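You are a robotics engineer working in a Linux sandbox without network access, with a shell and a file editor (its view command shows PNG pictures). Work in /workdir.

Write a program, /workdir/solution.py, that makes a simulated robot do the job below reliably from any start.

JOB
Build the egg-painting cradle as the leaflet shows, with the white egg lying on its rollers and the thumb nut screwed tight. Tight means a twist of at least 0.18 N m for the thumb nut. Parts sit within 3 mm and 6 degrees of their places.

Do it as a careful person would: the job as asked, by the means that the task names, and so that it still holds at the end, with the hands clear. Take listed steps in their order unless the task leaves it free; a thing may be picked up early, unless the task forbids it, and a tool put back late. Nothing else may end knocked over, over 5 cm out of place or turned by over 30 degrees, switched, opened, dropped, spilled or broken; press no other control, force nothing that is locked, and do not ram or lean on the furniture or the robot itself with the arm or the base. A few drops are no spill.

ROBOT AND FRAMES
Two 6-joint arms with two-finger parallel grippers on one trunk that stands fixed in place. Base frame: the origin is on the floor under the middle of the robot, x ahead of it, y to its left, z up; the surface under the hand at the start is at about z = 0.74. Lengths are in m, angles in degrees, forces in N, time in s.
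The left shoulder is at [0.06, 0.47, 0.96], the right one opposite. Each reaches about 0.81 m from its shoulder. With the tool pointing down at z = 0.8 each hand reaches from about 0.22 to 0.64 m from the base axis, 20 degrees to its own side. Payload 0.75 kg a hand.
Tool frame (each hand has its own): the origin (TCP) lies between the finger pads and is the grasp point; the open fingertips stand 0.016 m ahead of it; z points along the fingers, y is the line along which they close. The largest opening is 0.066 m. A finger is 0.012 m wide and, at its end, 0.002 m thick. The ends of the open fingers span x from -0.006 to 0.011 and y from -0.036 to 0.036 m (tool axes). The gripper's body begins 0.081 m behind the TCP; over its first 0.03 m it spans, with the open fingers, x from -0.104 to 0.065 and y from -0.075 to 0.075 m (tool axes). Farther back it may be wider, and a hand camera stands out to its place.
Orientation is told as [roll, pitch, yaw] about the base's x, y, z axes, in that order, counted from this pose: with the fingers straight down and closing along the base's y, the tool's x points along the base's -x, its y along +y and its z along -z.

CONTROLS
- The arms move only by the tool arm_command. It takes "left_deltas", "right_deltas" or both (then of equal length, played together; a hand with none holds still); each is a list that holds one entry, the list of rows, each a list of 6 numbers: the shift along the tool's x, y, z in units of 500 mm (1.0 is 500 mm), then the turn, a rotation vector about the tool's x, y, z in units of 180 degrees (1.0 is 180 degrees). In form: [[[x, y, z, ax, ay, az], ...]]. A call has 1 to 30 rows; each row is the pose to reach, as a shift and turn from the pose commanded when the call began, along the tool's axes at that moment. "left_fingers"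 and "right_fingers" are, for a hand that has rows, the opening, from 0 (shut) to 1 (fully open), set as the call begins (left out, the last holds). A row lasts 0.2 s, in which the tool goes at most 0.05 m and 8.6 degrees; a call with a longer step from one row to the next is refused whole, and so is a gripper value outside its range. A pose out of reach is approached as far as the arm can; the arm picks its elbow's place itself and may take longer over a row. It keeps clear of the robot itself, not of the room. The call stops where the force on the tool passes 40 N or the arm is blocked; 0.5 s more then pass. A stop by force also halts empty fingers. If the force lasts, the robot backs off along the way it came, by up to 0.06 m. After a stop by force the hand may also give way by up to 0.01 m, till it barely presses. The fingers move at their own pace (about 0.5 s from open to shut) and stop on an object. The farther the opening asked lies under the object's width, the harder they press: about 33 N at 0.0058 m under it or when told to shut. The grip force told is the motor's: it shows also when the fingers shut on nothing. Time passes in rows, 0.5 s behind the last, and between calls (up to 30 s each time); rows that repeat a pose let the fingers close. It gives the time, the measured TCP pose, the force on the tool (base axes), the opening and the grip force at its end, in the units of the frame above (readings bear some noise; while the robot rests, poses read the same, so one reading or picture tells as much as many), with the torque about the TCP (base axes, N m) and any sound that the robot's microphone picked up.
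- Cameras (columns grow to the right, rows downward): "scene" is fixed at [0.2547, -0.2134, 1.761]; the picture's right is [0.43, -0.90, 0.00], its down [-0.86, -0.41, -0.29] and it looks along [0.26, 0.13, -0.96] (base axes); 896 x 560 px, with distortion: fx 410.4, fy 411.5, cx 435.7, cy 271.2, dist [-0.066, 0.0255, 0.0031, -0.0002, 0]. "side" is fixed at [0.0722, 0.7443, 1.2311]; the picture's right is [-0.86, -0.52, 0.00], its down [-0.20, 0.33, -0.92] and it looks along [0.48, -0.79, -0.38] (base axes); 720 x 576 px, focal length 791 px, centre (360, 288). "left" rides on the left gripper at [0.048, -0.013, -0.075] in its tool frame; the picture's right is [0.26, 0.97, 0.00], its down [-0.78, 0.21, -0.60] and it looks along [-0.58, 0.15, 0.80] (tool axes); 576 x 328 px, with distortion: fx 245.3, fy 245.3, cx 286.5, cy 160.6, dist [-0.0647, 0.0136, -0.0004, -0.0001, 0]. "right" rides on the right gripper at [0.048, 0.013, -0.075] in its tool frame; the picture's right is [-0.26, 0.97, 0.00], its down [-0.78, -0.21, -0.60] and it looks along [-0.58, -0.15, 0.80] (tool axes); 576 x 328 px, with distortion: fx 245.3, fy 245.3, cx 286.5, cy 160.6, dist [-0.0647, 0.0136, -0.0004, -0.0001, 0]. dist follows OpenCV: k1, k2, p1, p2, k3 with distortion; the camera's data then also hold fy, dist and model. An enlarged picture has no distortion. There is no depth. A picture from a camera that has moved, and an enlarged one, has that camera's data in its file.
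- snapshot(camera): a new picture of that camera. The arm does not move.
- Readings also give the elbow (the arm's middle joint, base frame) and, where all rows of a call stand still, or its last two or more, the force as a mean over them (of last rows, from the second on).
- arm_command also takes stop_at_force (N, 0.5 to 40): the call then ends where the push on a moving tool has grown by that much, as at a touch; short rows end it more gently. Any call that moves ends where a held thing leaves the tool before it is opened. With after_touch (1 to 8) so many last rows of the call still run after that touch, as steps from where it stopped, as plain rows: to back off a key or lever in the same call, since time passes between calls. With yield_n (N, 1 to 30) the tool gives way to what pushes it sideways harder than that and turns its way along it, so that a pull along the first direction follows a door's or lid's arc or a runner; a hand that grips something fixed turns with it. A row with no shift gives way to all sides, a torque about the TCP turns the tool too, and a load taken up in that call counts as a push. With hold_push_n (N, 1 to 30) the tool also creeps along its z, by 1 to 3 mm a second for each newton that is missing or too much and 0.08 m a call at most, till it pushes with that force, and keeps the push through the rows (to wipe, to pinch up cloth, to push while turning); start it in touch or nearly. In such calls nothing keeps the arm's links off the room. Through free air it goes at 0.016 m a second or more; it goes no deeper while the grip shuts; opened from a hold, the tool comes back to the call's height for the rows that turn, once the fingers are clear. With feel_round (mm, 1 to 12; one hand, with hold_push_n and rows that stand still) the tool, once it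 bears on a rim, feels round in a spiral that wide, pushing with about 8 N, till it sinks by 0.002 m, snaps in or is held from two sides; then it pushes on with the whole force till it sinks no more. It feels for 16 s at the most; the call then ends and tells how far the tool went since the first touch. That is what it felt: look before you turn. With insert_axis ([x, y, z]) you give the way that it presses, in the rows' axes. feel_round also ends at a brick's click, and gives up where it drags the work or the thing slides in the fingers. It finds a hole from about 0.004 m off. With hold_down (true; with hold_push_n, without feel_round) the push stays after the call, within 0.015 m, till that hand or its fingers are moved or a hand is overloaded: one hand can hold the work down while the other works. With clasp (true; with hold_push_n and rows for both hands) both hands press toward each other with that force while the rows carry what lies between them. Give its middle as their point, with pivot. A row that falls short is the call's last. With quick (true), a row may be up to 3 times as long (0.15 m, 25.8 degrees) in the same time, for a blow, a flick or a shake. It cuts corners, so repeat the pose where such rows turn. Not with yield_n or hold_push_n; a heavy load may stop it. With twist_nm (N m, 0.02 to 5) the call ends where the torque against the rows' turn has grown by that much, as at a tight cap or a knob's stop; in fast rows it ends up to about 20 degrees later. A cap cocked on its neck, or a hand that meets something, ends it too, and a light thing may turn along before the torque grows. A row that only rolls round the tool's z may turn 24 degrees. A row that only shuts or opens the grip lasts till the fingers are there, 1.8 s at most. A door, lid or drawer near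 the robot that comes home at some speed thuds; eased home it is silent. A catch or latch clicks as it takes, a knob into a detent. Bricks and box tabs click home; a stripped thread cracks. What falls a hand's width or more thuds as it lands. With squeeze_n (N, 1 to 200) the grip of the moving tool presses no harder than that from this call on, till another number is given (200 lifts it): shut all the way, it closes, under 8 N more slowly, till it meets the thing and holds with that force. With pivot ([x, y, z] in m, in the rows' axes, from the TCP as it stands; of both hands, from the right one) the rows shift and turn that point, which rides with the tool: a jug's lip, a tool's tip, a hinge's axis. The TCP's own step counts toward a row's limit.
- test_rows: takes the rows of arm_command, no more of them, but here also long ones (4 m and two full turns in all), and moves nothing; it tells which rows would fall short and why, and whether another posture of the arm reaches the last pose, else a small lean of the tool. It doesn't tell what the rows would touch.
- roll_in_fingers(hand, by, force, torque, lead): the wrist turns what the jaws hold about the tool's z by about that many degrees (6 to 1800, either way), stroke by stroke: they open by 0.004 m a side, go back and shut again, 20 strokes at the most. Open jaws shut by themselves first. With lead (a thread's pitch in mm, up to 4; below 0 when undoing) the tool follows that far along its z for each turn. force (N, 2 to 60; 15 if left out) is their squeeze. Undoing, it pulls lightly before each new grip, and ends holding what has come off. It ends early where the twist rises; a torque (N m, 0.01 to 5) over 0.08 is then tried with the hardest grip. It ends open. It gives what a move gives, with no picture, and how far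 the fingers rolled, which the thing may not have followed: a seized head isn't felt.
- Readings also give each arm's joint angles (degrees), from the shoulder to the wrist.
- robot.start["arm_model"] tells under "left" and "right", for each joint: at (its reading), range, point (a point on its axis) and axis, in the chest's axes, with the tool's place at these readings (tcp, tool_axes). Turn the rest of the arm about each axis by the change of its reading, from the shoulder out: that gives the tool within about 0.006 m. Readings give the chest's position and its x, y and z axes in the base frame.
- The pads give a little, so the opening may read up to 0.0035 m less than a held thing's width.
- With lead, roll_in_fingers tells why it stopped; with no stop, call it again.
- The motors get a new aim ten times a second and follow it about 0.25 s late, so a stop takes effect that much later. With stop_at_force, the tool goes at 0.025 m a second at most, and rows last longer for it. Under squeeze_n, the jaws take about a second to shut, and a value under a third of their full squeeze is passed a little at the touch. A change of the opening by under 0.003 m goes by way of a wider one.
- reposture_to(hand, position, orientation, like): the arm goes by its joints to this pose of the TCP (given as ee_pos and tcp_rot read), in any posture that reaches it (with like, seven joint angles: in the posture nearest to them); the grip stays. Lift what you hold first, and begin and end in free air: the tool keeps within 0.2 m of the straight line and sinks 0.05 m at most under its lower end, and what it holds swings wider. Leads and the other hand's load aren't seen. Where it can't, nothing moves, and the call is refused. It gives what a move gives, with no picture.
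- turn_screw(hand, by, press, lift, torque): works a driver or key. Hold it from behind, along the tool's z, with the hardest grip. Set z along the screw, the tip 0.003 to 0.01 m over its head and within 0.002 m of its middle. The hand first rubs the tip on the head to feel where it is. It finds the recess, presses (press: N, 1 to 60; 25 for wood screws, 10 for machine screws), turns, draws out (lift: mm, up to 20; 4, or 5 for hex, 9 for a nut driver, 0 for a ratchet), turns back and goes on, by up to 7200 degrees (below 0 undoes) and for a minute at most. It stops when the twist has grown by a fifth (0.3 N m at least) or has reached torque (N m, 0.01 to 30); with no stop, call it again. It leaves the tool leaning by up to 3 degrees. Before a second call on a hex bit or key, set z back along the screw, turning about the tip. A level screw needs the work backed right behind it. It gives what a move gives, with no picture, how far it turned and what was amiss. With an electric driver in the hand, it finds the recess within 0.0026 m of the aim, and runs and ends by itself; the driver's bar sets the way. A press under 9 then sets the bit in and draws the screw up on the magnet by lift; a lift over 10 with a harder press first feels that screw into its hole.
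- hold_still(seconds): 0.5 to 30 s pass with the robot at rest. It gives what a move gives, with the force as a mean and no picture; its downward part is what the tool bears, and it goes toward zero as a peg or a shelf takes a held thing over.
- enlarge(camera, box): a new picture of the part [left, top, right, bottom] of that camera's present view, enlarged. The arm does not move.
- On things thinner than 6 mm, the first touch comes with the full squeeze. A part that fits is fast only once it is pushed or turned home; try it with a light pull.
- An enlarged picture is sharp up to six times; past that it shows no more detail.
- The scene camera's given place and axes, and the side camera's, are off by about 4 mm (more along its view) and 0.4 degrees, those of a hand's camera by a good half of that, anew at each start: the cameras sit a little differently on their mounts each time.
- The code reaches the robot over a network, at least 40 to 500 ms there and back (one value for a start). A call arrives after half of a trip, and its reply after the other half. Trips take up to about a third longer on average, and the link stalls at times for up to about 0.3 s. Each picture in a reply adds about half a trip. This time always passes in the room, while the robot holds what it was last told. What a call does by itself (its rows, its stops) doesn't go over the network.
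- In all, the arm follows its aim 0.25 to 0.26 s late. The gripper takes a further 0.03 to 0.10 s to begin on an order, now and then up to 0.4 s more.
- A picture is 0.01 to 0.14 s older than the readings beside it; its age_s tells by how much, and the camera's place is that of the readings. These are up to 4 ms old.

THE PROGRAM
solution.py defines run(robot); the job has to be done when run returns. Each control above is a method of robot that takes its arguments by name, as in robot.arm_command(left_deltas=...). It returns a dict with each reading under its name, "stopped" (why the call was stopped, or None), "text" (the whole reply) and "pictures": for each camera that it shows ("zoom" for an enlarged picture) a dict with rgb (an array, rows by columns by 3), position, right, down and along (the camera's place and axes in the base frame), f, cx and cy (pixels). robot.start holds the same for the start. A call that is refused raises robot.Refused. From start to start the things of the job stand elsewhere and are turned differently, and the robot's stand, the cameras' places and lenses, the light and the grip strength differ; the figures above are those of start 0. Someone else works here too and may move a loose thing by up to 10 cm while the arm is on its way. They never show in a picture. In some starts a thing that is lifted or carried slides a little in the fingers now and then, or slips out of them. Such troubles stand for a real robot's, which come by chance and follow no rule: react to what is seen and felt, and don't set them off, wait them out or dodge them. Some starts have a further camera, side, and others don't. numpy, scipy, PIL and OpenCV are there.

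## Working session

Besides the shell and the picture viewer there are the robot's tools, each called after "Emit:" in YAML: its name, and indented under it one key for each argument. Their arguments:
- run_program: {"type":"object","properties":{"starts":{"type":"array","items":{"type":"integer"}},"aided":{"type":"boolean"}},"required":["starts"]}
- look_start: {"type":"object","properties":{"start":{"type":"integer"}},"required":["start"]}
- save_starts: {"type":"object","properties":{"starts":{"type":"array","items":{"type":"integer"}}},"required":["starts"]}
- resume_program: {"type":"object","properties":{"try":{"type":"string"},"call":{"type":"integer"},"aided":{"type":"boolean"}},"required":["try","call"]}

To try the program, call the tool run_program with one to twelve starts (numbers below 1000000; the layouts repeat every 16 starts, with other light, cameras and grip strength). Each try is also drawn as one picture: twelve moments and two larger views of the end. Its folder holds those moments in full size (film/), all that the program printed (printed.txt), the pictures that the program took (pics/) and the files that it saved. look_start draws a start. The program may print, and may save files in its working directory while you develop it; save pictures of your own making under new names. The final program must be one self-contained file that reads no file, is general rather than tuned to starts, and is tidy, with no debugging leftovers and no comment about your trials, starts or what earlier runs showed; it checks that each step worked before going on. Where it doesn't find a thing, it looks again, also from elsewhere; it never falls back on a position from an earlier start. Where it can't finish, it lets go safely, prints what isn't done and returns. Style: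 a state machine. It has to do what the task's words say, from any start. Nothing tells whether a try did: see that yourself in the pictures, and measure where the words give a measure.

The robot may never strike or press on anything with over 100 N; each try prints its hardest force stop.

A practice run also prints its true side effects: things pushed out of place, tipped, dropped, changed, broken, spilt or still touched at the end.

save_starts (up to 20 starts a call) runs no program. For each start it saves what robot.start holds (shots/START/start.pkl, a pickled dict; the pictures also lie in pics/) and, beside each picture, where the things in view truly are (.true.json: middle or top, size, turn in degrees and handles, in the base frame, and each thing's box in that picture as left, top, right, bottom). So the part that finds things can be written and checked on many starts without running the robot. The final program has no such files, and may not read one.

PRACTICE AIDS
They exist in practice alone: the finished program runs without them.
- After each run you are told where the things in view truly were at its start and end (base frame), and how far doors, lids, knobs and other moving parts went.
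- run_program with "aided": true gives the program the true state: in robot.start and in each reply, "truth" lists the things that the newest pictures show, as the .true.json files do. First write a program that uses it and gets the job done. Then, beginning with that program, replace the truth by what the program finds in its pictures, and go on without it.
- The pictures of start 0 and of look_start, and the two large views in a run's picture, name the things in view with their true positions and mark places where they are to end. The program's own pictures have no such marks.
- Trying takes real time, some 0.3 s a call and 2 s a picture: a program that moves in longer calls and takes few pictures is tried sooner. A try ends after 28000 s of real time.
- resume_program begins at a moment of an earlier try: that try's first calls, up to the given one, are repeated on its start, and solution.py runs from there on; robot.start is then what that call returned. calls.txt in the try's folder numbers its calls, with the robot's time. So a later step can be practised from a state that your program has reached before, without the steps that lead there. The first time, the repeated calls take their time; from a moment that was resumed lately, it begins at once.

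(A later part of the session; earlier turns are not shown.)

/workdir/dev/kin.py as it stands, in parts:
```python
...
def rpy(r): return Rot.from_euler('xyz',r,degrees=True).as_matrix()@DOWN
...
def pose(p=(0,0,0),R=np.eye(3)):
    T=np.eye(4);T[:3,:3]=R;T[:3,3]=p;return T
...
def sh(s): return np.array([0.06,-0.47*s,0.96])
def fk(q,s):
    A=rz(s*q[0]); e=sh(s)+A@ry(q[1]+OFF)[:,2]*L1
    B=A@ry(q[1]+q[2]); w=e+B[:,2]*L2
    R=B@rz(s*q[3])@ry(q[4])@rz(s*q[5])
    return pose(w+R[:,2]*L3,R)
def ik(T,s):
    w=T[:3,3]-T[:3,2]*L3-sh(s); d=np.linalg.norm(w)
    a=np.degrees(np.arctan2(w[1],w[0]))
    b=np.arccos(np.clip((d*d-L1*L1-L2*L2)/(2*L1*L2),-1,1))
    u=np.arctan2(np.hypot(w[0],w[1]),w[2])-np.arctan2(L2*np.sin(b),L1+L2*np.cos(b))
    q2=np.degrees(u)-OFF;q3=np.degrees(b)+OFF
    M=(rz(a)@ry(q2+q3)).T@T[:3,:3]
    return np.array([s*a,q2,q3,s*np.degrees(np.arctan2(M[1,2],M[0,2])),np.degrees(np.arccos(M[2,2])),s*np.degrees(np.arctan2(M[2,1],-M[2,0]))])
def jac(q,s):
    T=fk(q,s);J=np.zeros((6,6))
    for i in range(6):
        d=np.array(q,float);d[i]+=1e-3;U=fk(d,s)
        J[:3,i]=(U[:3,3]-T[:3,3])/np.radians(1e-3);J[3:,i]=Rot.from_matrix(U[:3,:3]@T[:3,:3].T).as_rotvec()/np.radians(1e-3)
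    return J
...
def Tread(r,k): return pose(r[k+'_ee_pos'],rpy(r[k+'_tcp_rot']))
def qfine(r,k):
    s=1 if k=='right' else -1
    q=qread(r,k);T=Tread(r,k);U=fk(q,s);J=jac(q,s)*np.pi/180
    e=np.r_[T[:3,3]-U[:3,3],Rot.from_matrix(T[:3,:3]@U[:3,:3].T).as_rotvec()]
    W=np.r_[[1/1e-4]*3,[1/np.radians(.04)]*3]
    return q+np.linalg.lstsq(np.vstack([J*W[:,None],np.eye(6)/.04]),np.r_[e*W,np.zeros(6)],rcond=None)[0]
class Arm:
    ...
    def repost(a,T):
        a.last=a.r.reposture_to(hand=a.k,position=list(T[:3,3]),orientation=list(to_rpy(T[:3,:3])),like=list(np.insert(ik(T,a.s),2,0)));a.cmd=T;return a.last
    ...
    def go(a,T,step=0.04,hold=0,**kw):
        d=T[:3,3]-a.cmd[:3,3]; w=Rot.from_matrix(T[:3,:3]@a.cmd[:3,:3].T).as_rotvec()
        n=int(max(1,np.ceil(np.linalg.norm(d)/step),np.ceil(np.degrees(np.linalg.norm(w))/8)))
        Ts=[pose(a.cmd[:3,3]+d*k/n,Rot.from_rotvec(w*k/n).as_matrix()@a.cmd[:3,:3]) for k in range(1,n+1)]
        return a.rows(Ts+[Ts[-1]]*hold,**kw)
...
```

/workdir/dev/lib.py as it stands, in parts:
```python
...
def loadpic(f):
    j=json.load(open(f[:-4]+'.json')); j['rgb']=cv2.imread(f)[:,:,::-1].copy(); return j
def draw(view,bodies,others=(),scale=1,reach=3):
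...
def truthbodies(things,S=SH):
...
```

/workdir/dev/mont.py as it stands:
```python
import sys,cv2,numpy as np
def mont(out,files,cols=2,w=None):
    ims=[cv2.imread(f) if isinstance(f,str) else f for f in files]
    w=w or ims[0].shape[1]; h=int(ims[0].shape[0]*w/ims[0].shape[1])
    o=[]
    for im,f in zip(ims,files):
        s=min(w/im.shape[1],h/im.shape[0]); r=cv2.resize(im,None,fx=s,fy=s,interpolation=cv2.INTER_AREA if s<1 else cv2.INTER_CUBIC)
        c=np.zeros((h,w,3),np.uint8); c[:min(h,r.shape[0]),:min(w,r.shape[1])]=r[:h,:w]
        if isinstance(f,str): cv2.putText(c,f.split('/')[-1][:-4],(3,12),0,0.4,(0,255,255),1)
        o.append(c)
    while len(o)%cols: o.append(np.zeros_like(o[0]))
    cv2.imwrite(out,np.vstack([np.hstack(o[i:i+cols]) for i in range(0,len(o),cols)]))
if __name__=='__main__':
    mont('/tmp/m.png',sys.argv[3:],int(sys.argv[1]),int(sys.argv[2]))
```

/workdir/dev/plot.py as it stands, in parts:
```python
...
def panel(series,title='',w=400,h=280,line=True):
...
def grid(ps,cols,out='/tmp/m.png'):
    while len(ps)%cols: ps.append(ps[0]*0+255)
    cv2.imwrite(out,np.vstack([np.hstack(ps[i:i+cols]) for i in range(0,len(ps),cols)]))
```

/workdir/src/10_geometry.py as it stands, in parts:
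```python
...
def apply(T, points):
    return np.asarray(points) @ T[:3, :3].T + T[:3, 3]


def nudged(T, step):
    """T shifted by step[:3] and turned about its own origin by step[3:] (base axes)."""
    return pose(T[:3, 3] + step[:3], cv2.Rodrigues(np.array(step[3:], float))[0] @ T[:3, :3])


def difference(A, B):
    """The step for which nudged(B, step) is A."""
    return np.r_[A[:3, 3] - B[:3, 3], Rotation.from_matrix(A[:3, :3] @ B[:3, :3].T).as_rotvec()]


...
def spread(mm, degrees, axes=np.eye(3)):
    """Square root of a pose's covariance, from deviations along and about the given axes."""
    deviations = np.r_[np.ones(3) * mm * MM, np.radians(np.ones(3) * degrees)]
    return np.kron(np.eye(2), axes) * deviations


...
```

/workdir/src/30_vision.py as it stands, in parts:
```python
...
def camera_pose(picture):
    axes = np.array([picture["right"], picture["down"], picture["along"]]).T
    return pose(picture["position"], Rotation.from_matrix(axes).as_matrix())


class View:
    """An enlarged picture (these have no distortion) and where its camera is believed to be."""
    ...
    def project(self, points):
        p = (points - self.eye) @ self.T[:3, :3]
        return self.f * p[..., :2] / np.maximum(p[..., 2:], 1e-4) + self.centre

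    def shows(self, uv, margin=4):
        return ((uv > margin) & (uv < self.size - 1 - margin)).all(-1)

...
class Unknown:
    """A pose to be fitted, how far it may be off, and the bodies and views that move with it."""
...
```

View /tmp/m.png

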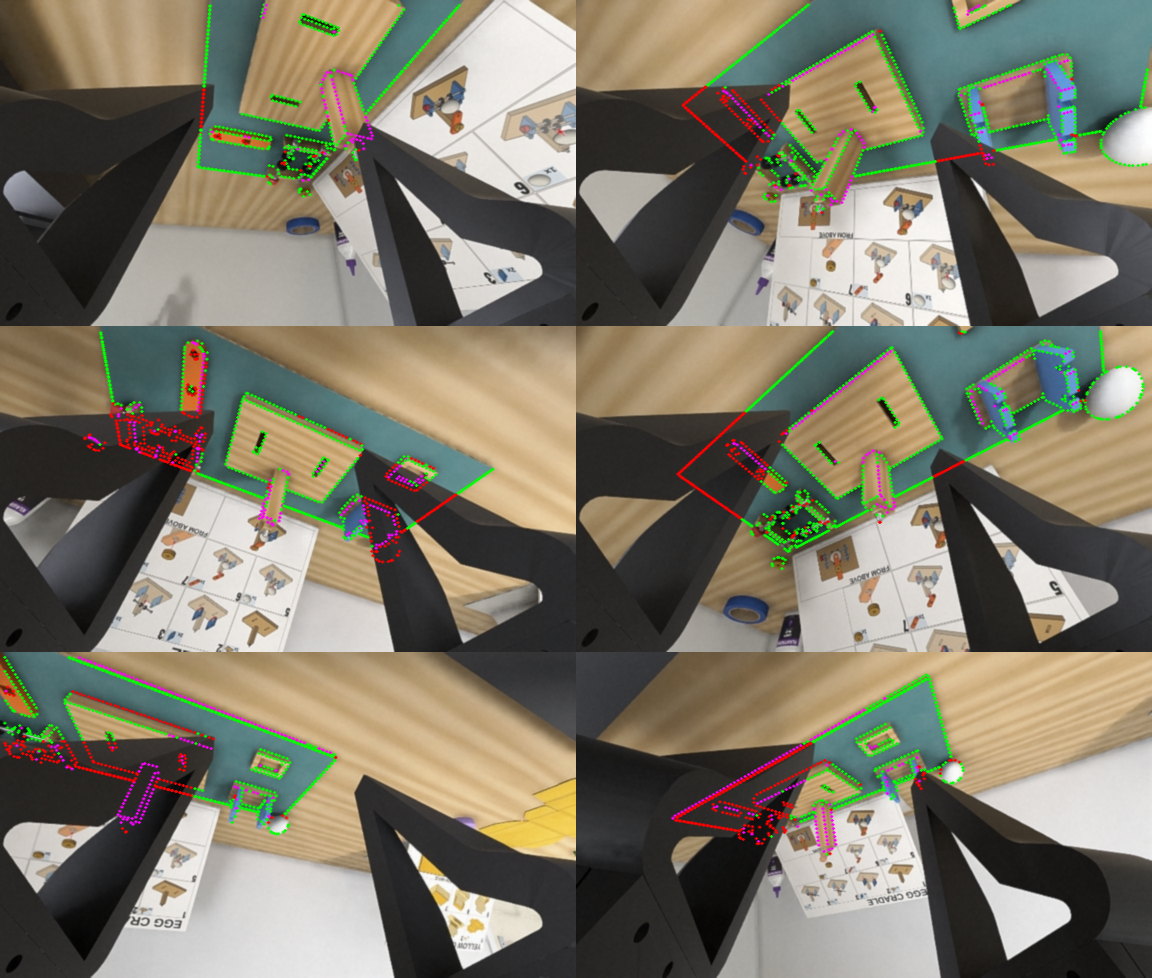

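```bash
cd /workdir; cat > /tmp/a.py <<'E'
import os; os.environ['OPENBLAS_NUM_THREADS']='1'
import sys; sys.path.insert(0,'/workdir/dev')
import kin
from lib import *
out=pickle.load(open('/tmp/fix.pkl','rb'))
W=np.r_[[1e3]*3,[57.3*4]*3]
def feats(q,T,qc,s,which):
    J=kin.jac(q,s)*np.pi/180;R=T[:3,:3];F={}
    F['off']=J*3
    F['eye']=np.kron(np.eye(2),R)*np.r_[[.003]*3,[.006]*3]
    F['grav']=(J*J[2]/(np.pi/180)/np.array([1,.6,.4,.15,.15,1]))[:,1:5]
    F['play']=J*np.tanh((qc-q+np.array([0,1.2,.35,0,0,0]))/.1)*.3
    F['gain']=J*(q-np.array([40,20,85,0,60,0]))/100
    F['sin']=np.hstack([J*np.sin(np.radians(q)),J*np.cos(np.radians(q))])*.5
    F['world']=np.block([[np.eye(3)*.003,np.cross(np.eye(3),T[:3,3]-kin.sh(s)).T*.005],[np.zeros((3,3)),np.eye(3)*.005]])
    return np.hstack([F[k] for k in which])*W[:,None]
for which in(['off'],['off','eye'],['off','eye','grav'],['off','eye','grav','play'],['off','eye','grav','gain'],['off','eye','grav','sin'],['off','eye','grav','world'],['off','eye','grav','world','play','gain']):
    print(which)
    for (st,k),L in out.items():
        s=1 if k=='right' else -1
        L=[l for l in L if l[3]>0.35]
        A=np.vstack([feats(l[0],l[1],l[6],s,which) for l in L]);y=np.concatenate([difference(l[2],l[1])*W for l in L]);w=np.ones(len(y))
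        for i in range(5):
            x=np.linalg.solve(A.T*w@A+.25*np.eye(A.shape[1]),A.T@(w*y));r=y-A@x;w=1/(1+(r/2)**2)
        print('  ',st,k,len(L),np.median(np.abs(r.reshape(-1,6)),0)*1.48/[1,1,1,4,4,4],(x*np.r_[[3]*9,[.34]*3,np.ones(99)][:len(x)]).round(1) if len(which)==3 or which[-1]=='play' else '')
E
python3 /tmp/a.py
```

```text
['off']
   8 left 36 [0.83 2.05 1.19 0.28 0.26 0.16] 
   8 right 36 [2.3  1.74 1.79 0.26 0.34 0.13] 
   5 left 36 [0.47 1.23 0.97 0.1  0.12 0.11] 
   5 right 36 [1.16 2.12 0.97 0.22 0.21 0.08] 
   2 left 35 [1.5  2.35 1.55 0.14 0.12 0.13] 
   2 right 36 [0.92 2.88 0.51 0.25 0.21 0.11] 
['off', 'eye']
   8 left 36 [0.7  0.35 1.08 0.09 0.11 0.09] 
   8 right 36 [1.94 1.63 1.51 0.18 0.14 0.16] 
   5 left 36 [0.51 0.64 0.99 0.12 0.13 0.12] 
   5 right 36 [0.67 0.7  0.77 0.12 0.21 0.07] 
   2 left 35 [0.52 0.35 0.94 0.14 0.16 0.12] 
   2 right 36 [0.92 0.58 0.34 0.08 0.19 0.05] 
['off', 'eye', 'grav']
   8 left 36 [0.74 0.36 1.02 0.09 0.1  0.09] [-0.9  0.2 -0.3  1.8  1.3  2.9 -2.   1.1 -0.8 -0.3 -0.1 -0.   0.1 -0.3  0.3  0.2]
   8 right 36 [1.94 1.6  0.64 0.27 0.16 0.13] [-1.8 -2.4  2.1  5.5 -1.7 -0.3 -1.6 -1.5  1.2  0.3 -0.3 -0.  -1.1  0.3 -0.1  0.1]
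   5 left 36 [0.54 0.5  1.01 0.13 0.13 0.1 ] [ 0.6  0.3 -0.3 -2.2  0.3 -1.  -0.8  1.   0.9 -0.1  0.   0.   0.  -0.2  0.2  0.2]
   5 right 36 [0.58 0.76 0.57 0.13 0.19 0.06] [-2.   0.7 -1.4  3.8  2.7 -1.1 -2.  -1.4 -0.3 -0.2 -0.2 -0.   0.7 -0.7  0.2  0.1]
   2 left 35 [0.51 0.38 0.82 0.11 0.09 0.11] [ 0.8 -0.7  0.4 -1.7 -0.8  2.8  2.2 -1.9 -4.2 -0.  -0.1 -0.  -0.6 -0.3  0.   0.2]
   2 right 36 [0.83 0.54 0.25 0.1  0.2  0.05] [-1.1 -0.1  0.1  2.   0.9 -2.3  2.7 -1.3 -1.5 -0.3 -0.2 -0.   0.1  0.1  0.3 -0.1]
['off', 'eye', 'grav', 'play']
   8 left 36 [0.74 0.39 0.86 0.1  0.13 0.1 ] [-0.9  0.1 -0.2  1.8  1.3  3.  -2.   1.1 -0.9 -0.3 -0.1 -0.  -0.  -0.2  0.4  0.2 -0.  -0.1 -0.  -0.2 -0.  -0. ]
   8 right 36 [1.29 1.45 0.97 0.3  0.2  0.19] [-1.8 -2.3  2.   5.6 -1.7 -0.3 -1.7 -1.3  1.6  0.3 -0.3 -0.  -0.8  0.2 -0.   0.2  0.3 -0.1 -0.4 -0.1 -0.1  0.3]
   5 left 36 [0.51 0.4  0.94 0.13 0.14 0.11] [ 0.6  0.3 -0.2 -2.2  0.3 -1.  -0.8  1.   0.8 -0.1  0.   0.   0.  -0.1  0.3  0.3 -0.1  0.   0.  -0.2 -0.1 -0.1]
   5 right 36 [0.74 0.67 0.62 0.13 0.15 0.08] [-2.   0.7 -1.4  3.8  2.7 -1.1 -1.9 -1.4 -0.4 -0.2 -0.2 -0.   0.6 -0.6  0.3  0.1 -0.1  0.1  0.2 -0.2  0.1 -0.1]
   2 left 35 [0.48 0.41 0.83 0.11 0.1  0.1 ] [ 0.8 -0.7  0.3 -1.7 -0.8  2.8  2.1 -1.9 -4.1 -0.  -0.1 -0.  -0.7 -0.3  0.   0.2  0.1 -0.   0.1 -0.1  0.  -0.1]
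   2 right 36 [0.73 0.42 0.27 0.09 0.2  0.08] [-1.1 -0.1  0.   2.   0.9 -2.3  2.7 -1.3 -1.2 -0.3 -0.2 -0.   0.1  0.1  0.2 -0.1  0.1  0.1  0.1  0.1  0.  -0. ]
['off', 'eye', 'grav', 'gain']
   8 left 36 [0.43 0.4  0.88 0.08 0.1  0.08] 
   8 right 36 [0.86 0.8  0.74 0.27 0.16 0.29] 
   5 left 36 [0.45 0.42 1.07 0.14 0.13 0.11] 
   5 right 36 [0.91 0.59 0.41 0.12 0.19 0.08] 
   2 left 35 [0.47 0.42 0.9  0.12 0.09 0.08] 
   2 right 36 [0.77 0.48 0.31 0.09 0.19 0.07] 
['off', 'eye', 'grav', 'sin']
   8 left 36 [0.41 0.44 0.85 0.07 0.1  0.08] 
   8 right 36 [0.75 0.64 0.81 0.25 0.17 0.28] 
   5 left 36 [0.49 0.42 1.   0.13 0.14 0.09] 
   5 right 36 [0.87 0.56 0.41 0.12 0.18 0.08] 
   2 left 35 [0.47 0.4  0.81 0.11 0.12 0.07] 
   2 right 36 [0.66 0.42 0.29 0.11 0.2  0.06] 
['off', 'eye', 'grav', 'world']
   8 left 36 [0.25 0.33 0.35 0.04 0.08 0.09] 
   8 right 36 [0.48 0.47 0.53 0.07 0.1  0.12] 
   5 left 36 [0.33 0.38 0.55 0.06 0.08 0.09] 
   5 right 36 [0.56 0.34 0.43 0.06 0.12 0.06] 
   2 left 35 [0.4  0.37 0.59 0.06 0.1  0.07] 
   2 right 36 [0.46 0.27 0.27 0.06 0.09 0.04] 
['off', 'eye', 'grav', 'world', 'play', 'gain']
   8 left 36 [0.26 0.25 0.44 0.03 0.07 0.06] 
   8 right 36 [0.58 0.34 0.41 0.07 0.11 0.1 ] 
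   5 left 36 [0.34 0.36 0.53 0.07 0.09 0.08] 
   5 right 36 [0.52 0.29 0.4  0.07 0.1  0.06] 
   2 left 35 [0.42 0.34 0.58 0.05 0.1  0.06] 
   2 right 36 [0.46 0.25 0.23 0.05 0.09 0.05] 
```

```bash
cd /workdir
cat dev/kin.py > solution.py; cat >> solution.py <<'E'
def run(robot):
    L=Arm(robot,'left'); R=Arm(robot,'right')
    log=[]
    R.repost(pose([0.2,-0.55,1.25],rpy([0,-60,0])))
    p=robot.start['pictures']['side'];C=np.array([0.36,0.22,0.86])
    def box(P,r):
        d=P-p['position'];z=d@p['along'];u=p['cx']+p['f']*(d@p['right'])/z;v=p['cy']+p['f']*(d@p['down'])/z;h=r*p['f']/z;w=h*1.25
        return [int(max(0,u-w)),int(max(0,v-h)),int(min(720,u+w)),int(min(576,v+h))]
    for fing in(1,0):
        for yaw in np.arange(-160,120,22.5)[::2*fing-1]:
            T=pose(C,rpy([0,0,yaw]));L.repost(T);r=L.go(T,fingers=fing,hold=3)
            log.append(({k:v for k,v in r.items() if k not in('truth','text')},robot.enlarge(camera='side',box=box(C+[0,0,0.08],0.14))['pictures']['zoom']))
    pickle.dump(log,open('log.pkl','wb'))
E
```

```text
(no output)
```

Emit:
run_program:
  starts: [8]
  aided: true

```text
start 8: the program ran to its end; ended at 97 s after 79 calls; force stops 0; side effects: none; picture: runs/009_start8/film.png
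truly, at the start (base frame, m): bearing plate middle [0.54, 0.195, 0.777], turned -90.0 degrees; bearing plate middle [0.54, 0.135, 0.777], turned -90.0 degrees; plain roller middle [0.575, -0.21, 0.763], turned -90.0 degrees; drive roller middle [0.523, -0.218, 0.763], turned -90.0 degrees; wooden egg middle [0.605, 0.252, 0.768], turned 163.0 degrees; pen guide middle [0.435, -0.18, 0.751], turned -90.0 degrees; thumb nut middle [0.625, -0.344, 0.747], turned -176.0 degrees; cradle base middle [0.483, -0.02, 0.815], turned -90.0 degrees; project board middle [0.49, -0.02, 0.754], turned -90.0 degrees
truly, at the end (base frame, m): bearing plate middle [0.54, 0.195, 0.777], turned -90.0 degrees; bearing plate middle [0.54, 0.135, 0.777], turned -90.0 degrees; plain roller middle [0.575, -0.21, 0.763], turned -90.0 degrees; drive roller middle [0.523, -0.218, 0.763], turned -90.0 degrees; wooden egg middle [0.605, 0.252, 0.768], turned 163.0 degrees; pen guide middle [0.435, -0.18, 0.751], turned -90.0 degrees; thumb nut middle [0.625, -0.344, 0.747], turned -176.0 degrees; cradle base middle [0.483, -0.02, 0.815], turned -90.0 degrees; project board middle [0.49, -0.02, 0.754], turned -90.0 degrees; egg-shaped soap middle [0.42, 0.64, 0.749], turned -170.0 degrees
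```

```bash
cd /workdir/runs/009*/pics; python3 /workdir/dev/mont.py 4 380 $(ls *zoom.png | awk 'NR%3==1' | head -8)
```

```text
(no output)
```

View /tmp/m.png

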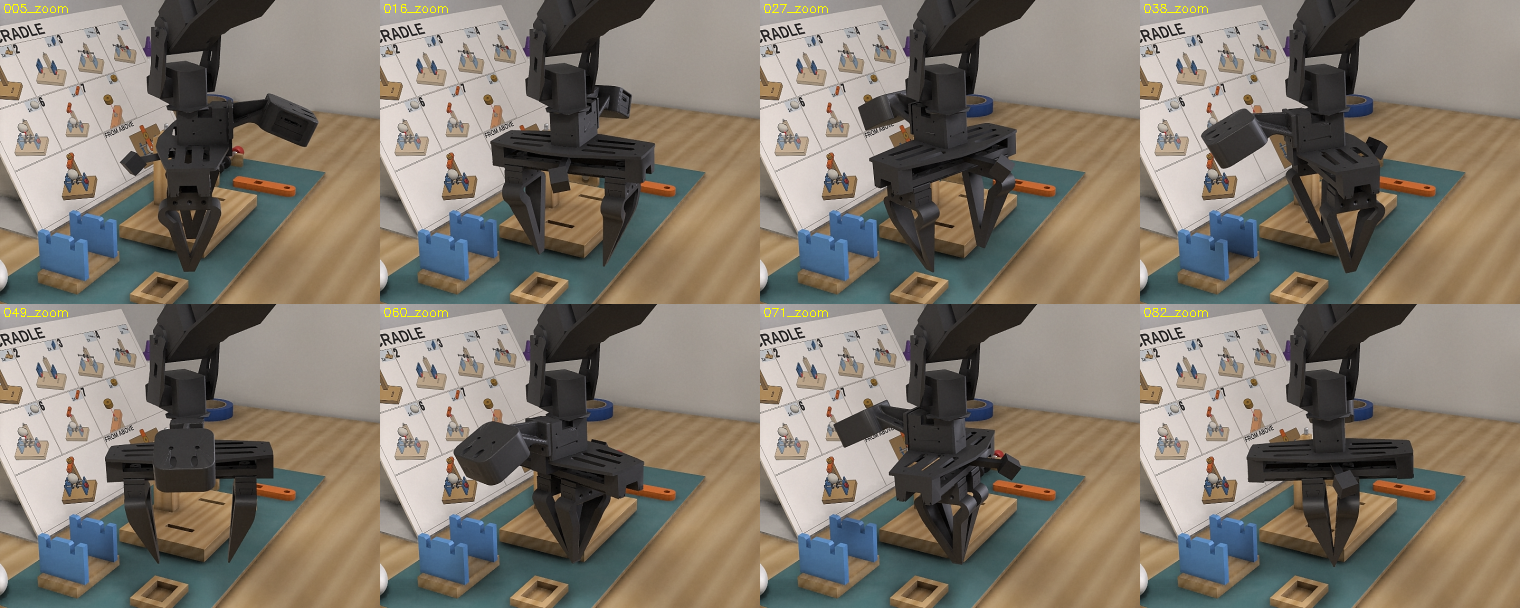

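```bash
cd /workdir; cat > /tmp/a.py <<'E'
import os; os.environ['OPENBLAS_NUM_THREADS']='1'
import sys; sys.path.insert(0,'/workdir/dev')
import kin
from lib import *
out=pickle.load(open('/tmp/fix.pkl','rb'))
# friction bands
rows=[]
for (st,k),L in out.items():
    s=1 if k=='right' else -1
    for a,b in zip(L,L[1:]):
        J=kin.jac(b[0],s);rows.append(np.r_[b[6]-a[0],b[6]-b[0],-J[2],np.sin(np.radians(b[0][1]+11.2)),np.sin(np.radians(b[0][1]+b[0][2])),st*s])
rows=np.array(rows)
for j in range(6):
    for sg in(1,-1):
        m=rows[:,j]*sg>5
        A=np.c_[np.ones(m.sum()),rows[m][:,{0:[],1:[18,19,14],2:[19,14],3:[15],4:[16],5:[]}[j]]];y=rows[m,6+j];x=np.linalg.lstsq(A,y,rcond=None)[0];r=y-A@x
        print(j,sg,x,'sd %.2f'%r.std(),'per arm',np.array([r[rows[m,-1]==u].mean() for u in np.unique(rows[:,-1])]))
W=np.r_[[1e3]*3,[57.3*4]*3]
def feats(q,T,s=-1):
    J=kin.jac(q,s)*np.pi/180;R=T[:3,:3]
    return np.hstack([np.kron(np.eye(2),R)*np.r_[[.003]*3,[.006]*3],J*3,(J*J[2]/(np.pi/180)/np.array([1,.6,.4,.15,.15,1]))[:,1:5],np.block([[np.eye(3)*.003,np.cross(np.eye(3),T[:3,3]-kin.sh(s)).T*.005],[np.zeros((3,3)),np.eye(3)*.005]])])*W[:,None]
L=out[(8,'left')];A=np.vstack([feats(l[0],l[1]) for l in L]);y=np.concatenate([difference(l[2],l[1])*W for l in L]);w=np.ones(len(y))
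for i in range(5): x=np.linalg.solve(A.T*w@A+.25*np.eye(A.shape[1]),A.T@(w*y));r=y-A@x;w=1/(1+r**2)
x[:6]=0
th,log=pickle.load(open('/workdir/runs/008_start8/log.pkl','rb'));B=truthbodies(th);B[-2].T=B[-1].T.copy()
V=[View(l[2],camera_pose(l[2])) for l in log if l[0]=='side'][:5];u=Unknown(V[0].T,spread(5,.5),V);Fit(V,[u],B)
log=pickle.load(open('/workdir/runs/009_start8/log.pkl','rb'))
xs,ys,zs=np.arange(-130,81,1.5),np.arange(-85,86,1.5),np.arange(-210,26,1.5)
G=np.stack(np.meshgrid(xs,ys,zs,indexing='ij'),-1).reshape(-1,3).astype(np.float32)*MM;ims=[]
for op in(1,0):
    idx=np.arange(len(G))
    for r,p in log:
        if (r['left_width']>.03)!=op: continue
        T=kin.Tread(r,'left');T=nudged(T,feats(kin.qfine(r,'left'),T)@x/W);v=View(p,u.T)
        g=v.rgb;m=((g.max(2)<95)&(g.max(2)-g.min(2)<22));uv=v.project(apply(T,G[idx])).round().astype(int);ok=v.shows(uv,0);uv[~ok]=0
        idx=idx[m[uv[:,1],uv[:,0]]|~ok]
    vox=np.zeros(len(G),bool);vox[idx]=1;vox=vox.reshape(len(xs),len(ys),len(zs))
    for ax,h in(((1,xs),(0,ys)) if op else ((0,ys),)):
        c=vox.sum(ax).T;im=cv2.cvtColor(cv2.resize((255-np.clip(c*4+70*(c>0),0,200)).astype(np.uint8),None,fx=4,fy=4,interpolation=0),8)
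        for t in range(-200,100,20):
            a=int((t-h[0])/1.5*4+2);cv2.line(im,(a,0),(a,999),(0,0,255) if t==0 else(255,180,120),1);cv2.putText(im,str(t),(a+1,10),0,.35,(0,0,200))
            a=int((t-zs[0])/1.5*4+2);cv2.line(im,(0,a),(999,a),(0,0,255) if t==0 else(255,180,120),1);cv2.putText(im,str(t),(1,a-1),0,.35,(0,0,200))
        ims.append(im)
cv2.imwrite('/tmp/m.png',np.hstack(ims))
E
python3 /tmp/a.py
```

```text
0 1 [0.21] sd 0.08 per arm [-0.02 -0.01 -0.01 -0.01  0.01  0.03]
0 -1 [-0.18] sd 0.09 per arm [-0.02 -0.01 -0.   -0.01  0.02  0.02]
1 1 [-0.43 -0.57  0.69 -0.33] sd 0.13 per arm [-0.08  0.05  0.04 -0.02  0.    0.02]
1 -1 [-0.76 -1.69 -0.33 -1.65] sd 0.11 per arm [ 0.13  0.01 -0.13  0.    0.02 -0.04]
2 1 [ 0.31 -0.39  0.75] sd 0.16 per arm [-0.03  0.01  0.08  0.   -0.08  0.02]
2 -1 [ 0.86 -1.11 -1.95] sd 0.29 per arm [ 0.17 -0.19 -0.01  0.06 -0.03  0.01]
3 1 [ 0.21 -3.  ] sd 0.18 per arm [-0.   -0.03  0.01  0.01  0.03 -0.03]
3 -1 [-0.2  -3.05] sd 0.18 per arm [-0.02 -0.03  0.01 -0.01 -0.02  0.06]
4 1 [ 0.24 -1.36] sd 0.24 per arm [-0.13  0.09  0.05  0.01  0.05 -0.07]
4 -1 [-0.26 -2.26] sd 0.19 per arm [ 0.08  0.08 -0.14 -0.04  0.08 -0.04]
5 1 [0.31] sd 0.24 per arm [ 0.04 -0.02  0.03 -0.02 -0.01 -0.02]
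5 -1 [-0.23] sd 0.24 per arm [-0.01 -0.   -0.03 -0.08  0.06  0.05]
```

View /tmp/m.png

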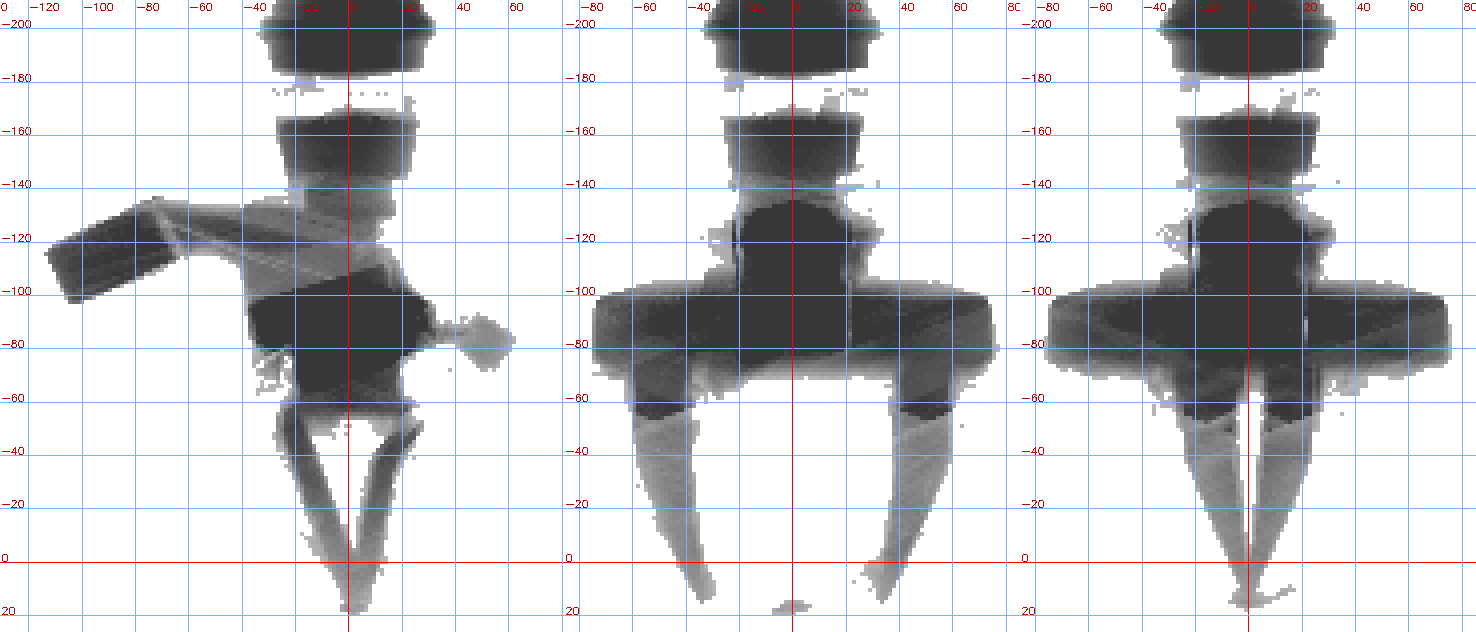

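```bash
cd /workdir
cat > /tmp/a.py <<'E'
import sys,glob; sys.path.insert(0,'/workdir/dev')
from kin import *; from plot import *
def get(f):
    log=pickle.load(open(f,'rb'))
    c=np.array([l[1] for l in log]);q=np.array([qfine(l[2],'left') for l in log])
    tau=np.array([jac(a,-1).T@np.r_[l[2]['left_ft_force'],l[2]['left_torque']] for a,l in zip(q,log)]);return c,q,tau
c,q,tau=get('/workdir/runs/006_start0/log.pkl')
ps=[panel([(np.arange(150),tau[:150,j])],f'joint {j} tau',w=420,h=170) for j in range(6)]
c,q,tau=get('/workdir/runs/005_start0/log.pkl')
ps+=[panel([((c-q)[:61,j],tau[:61,j]),((c-q)[61:,j],tau[61:,j])],f'joint {j} tau vs lag',w=420,h=170,line=False) for j in range(6)]
ps+=[panel([(np.arange(61),tau[:61,j])],f'joint {j} tau tri',w=420,h=170) for j in range(6)]
grid(ps,3)
E
python3 /tmp/a.py
```

```text
(no output)
```

View /tmp/m.png

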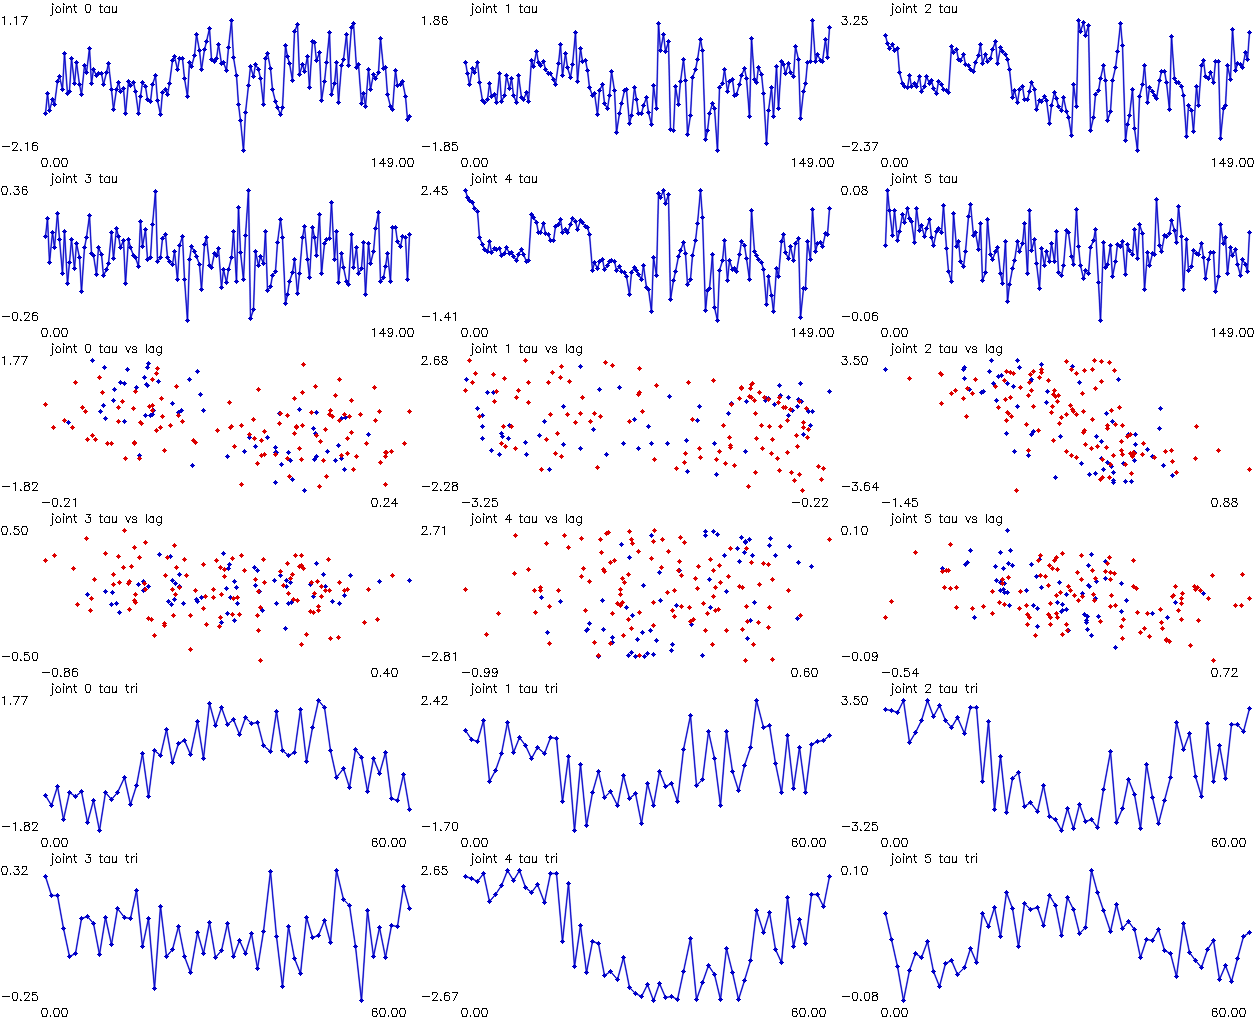

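```bash
cd /workdir; cat dev/kin.py > solution.py; cat >> solution.py <<'E'
def run(robot):
    L=Arm(robot,'left'); R=Arm(robot,'right')
    b=np.array([o for o in robot.start['truth'] if o['name']=='cradle base'][0]['centre'])
    log=[]
    R.repost(pose([0.3,-0.5,1.05],rpy([0,0,0])))
    T0=pose([b[0]-0.04,b[1]-0.02,0.88],rpy([0,-35,0]))
    L.repost(pose(T0[:3,3]+[-0.05,0,0.08],T0[:3,:3]))
    L.go(T0)
    q0=ik(T0,-1)
    def rec(q,tag,n=1,hold=0,**kw):
        qa=ik(L.cmd,-1)
        r=L.rows([fk(qa+(q-qa)*min(k,n)/n,-1) for k in range(1,n+1+hold)],**kw)
        log.append((tag,q.copy(),{k:v for k,v in r.items() if k not in('truth','text')}))
    I=np.eye(6)
    for i in range(30): rec(q0+I[1]*(-1.2+0.7*(-1)**i),'A')
    q=q0-I[1]*1.2
    for j,d in((4,.05),(4,-.15),(2,-.05),(2,.12),(3,.1)):
        for i in range(30): q=q+I[j]*d; rec(q,'B')
    q=q+I[1]*1.0
    for i in range(30): q=q+I[1]*.03; rec(q,'B')
    for i in range(30): q=q+I[1]*.08; rec(q,'B')
    pickle.dump(log,open('log.pkl','wb'))
E
cat > /tmp/a.py <<'E'
import sys,glob; sys.path.insert(0,'/workdir/dev')
from kin import *; from plot import *
log=pickle.load(open(sorted(glob.glob('/workdir/runs/*/log.pkl'))[-1],'rb'))
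c=np.array([l[1] for l in log]);q=np.array([qfine(l[2],'left') for l in log])
grid([panel([(np.arange(len(q)),(c-q)[:,j])],f'joint {j} c-q',w=720,h=170) for j in range(6)],2)
for s in range(0,16,3):
    st=pickle.load(open(f'/workdir/shots/{s}/start.pkl','rb'));p=st['pictures']['left']
    E=np.linalg.inv(Tread(st,'left'))@pose(p['position'],np.array([p['right'],p['down'],p['along']]).T);print((E[:3,3]*1e3).round(2),Rot.from_matrix(E[:3,:3]).as_rotvec(degrees=True).round(2))
E
```

```text
(no output)
```

Emit:
run_program:
  starts: [0]
  aided: true

```text
start 0: the program ran to its end; ended at 190 s after 243 calls; force stops 0; side effects: none; picture: runs/010_start0/film.png
truly, at the start (base frame, m): bearing plate middle [0.59, 0.245, 0.777], turned -90.0 degrees; bearing plate middle [0.59, 0.185, 0.777], turned -90.0 degrees; plain roller middle [0.625, -0.16, 0.763], turned -90.0 degrees; drive roller middle [0.578, -0.286, 0.751], turned -171.0 degrees; wooden egg middle [0.508, 0.274, 0.768], turned -43.0 degrees; pen guide middle [0.485, -0.13, 0.751], turned -90.0 degrees; thumb nut middle [0.361, -0.219, 0.747], turned -100.0 degrees; cradle base middle [0.533, 0.03, 0.815], turned -90.0 degrees; project board middle [0.54, 0.03, 0.754], turned -90.0 degrees
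truly, at the end (base frame, m): bearing plate middle [0.59, 0.245, 0.777], turned -90.0 degrees; bearing plate middle [0.59, 0.185, 0.777], turned -90.0 degrees; plain roller middle [0.625, -0.16, 0.763], turned -90.0 degrees; drive roller middle [0.578, -0.286, 0.751], turned -171.0 degrees; wooden egg middle [0.508, 0.274, 0.768], turned -43.0 degrees; pen guide middle [0.485, -0.13, 0.751], turned -90.0 degrees; thumb nut middle [0.361, -0.219, 0.747], turned -100.0 degrees; cradle base middle [0.533, 0.03, 0.815], turned -90.0 degrees; project board middle [0.54, 0.03, 0.754], turned -90.0 degrees; egg cradle leaflet middle [0.804, -0.046, 0.873], turned -85.0 degrees
```

```bash
cd /workdir; python3 /tmp/a.py
```

```text
[ 47.6  -14.2  -75.12] [-31.24 -23.87  72.41]
[ 48.85 -12.35 -74.89] [-31.15 -23.82  72.34]
[ 47.31 -11.88 -74.63] [-31.08 -23.94  72.43]
[ 46.94 -12.85 -74.46] [-31.17 -24.01  72.37]
[ 46.55 -12.89 -74.69] [-31.1  -23.92  72.44]
[ 49.05 -12.01 -75.08] [-31.18 -24.01  72.41]
```

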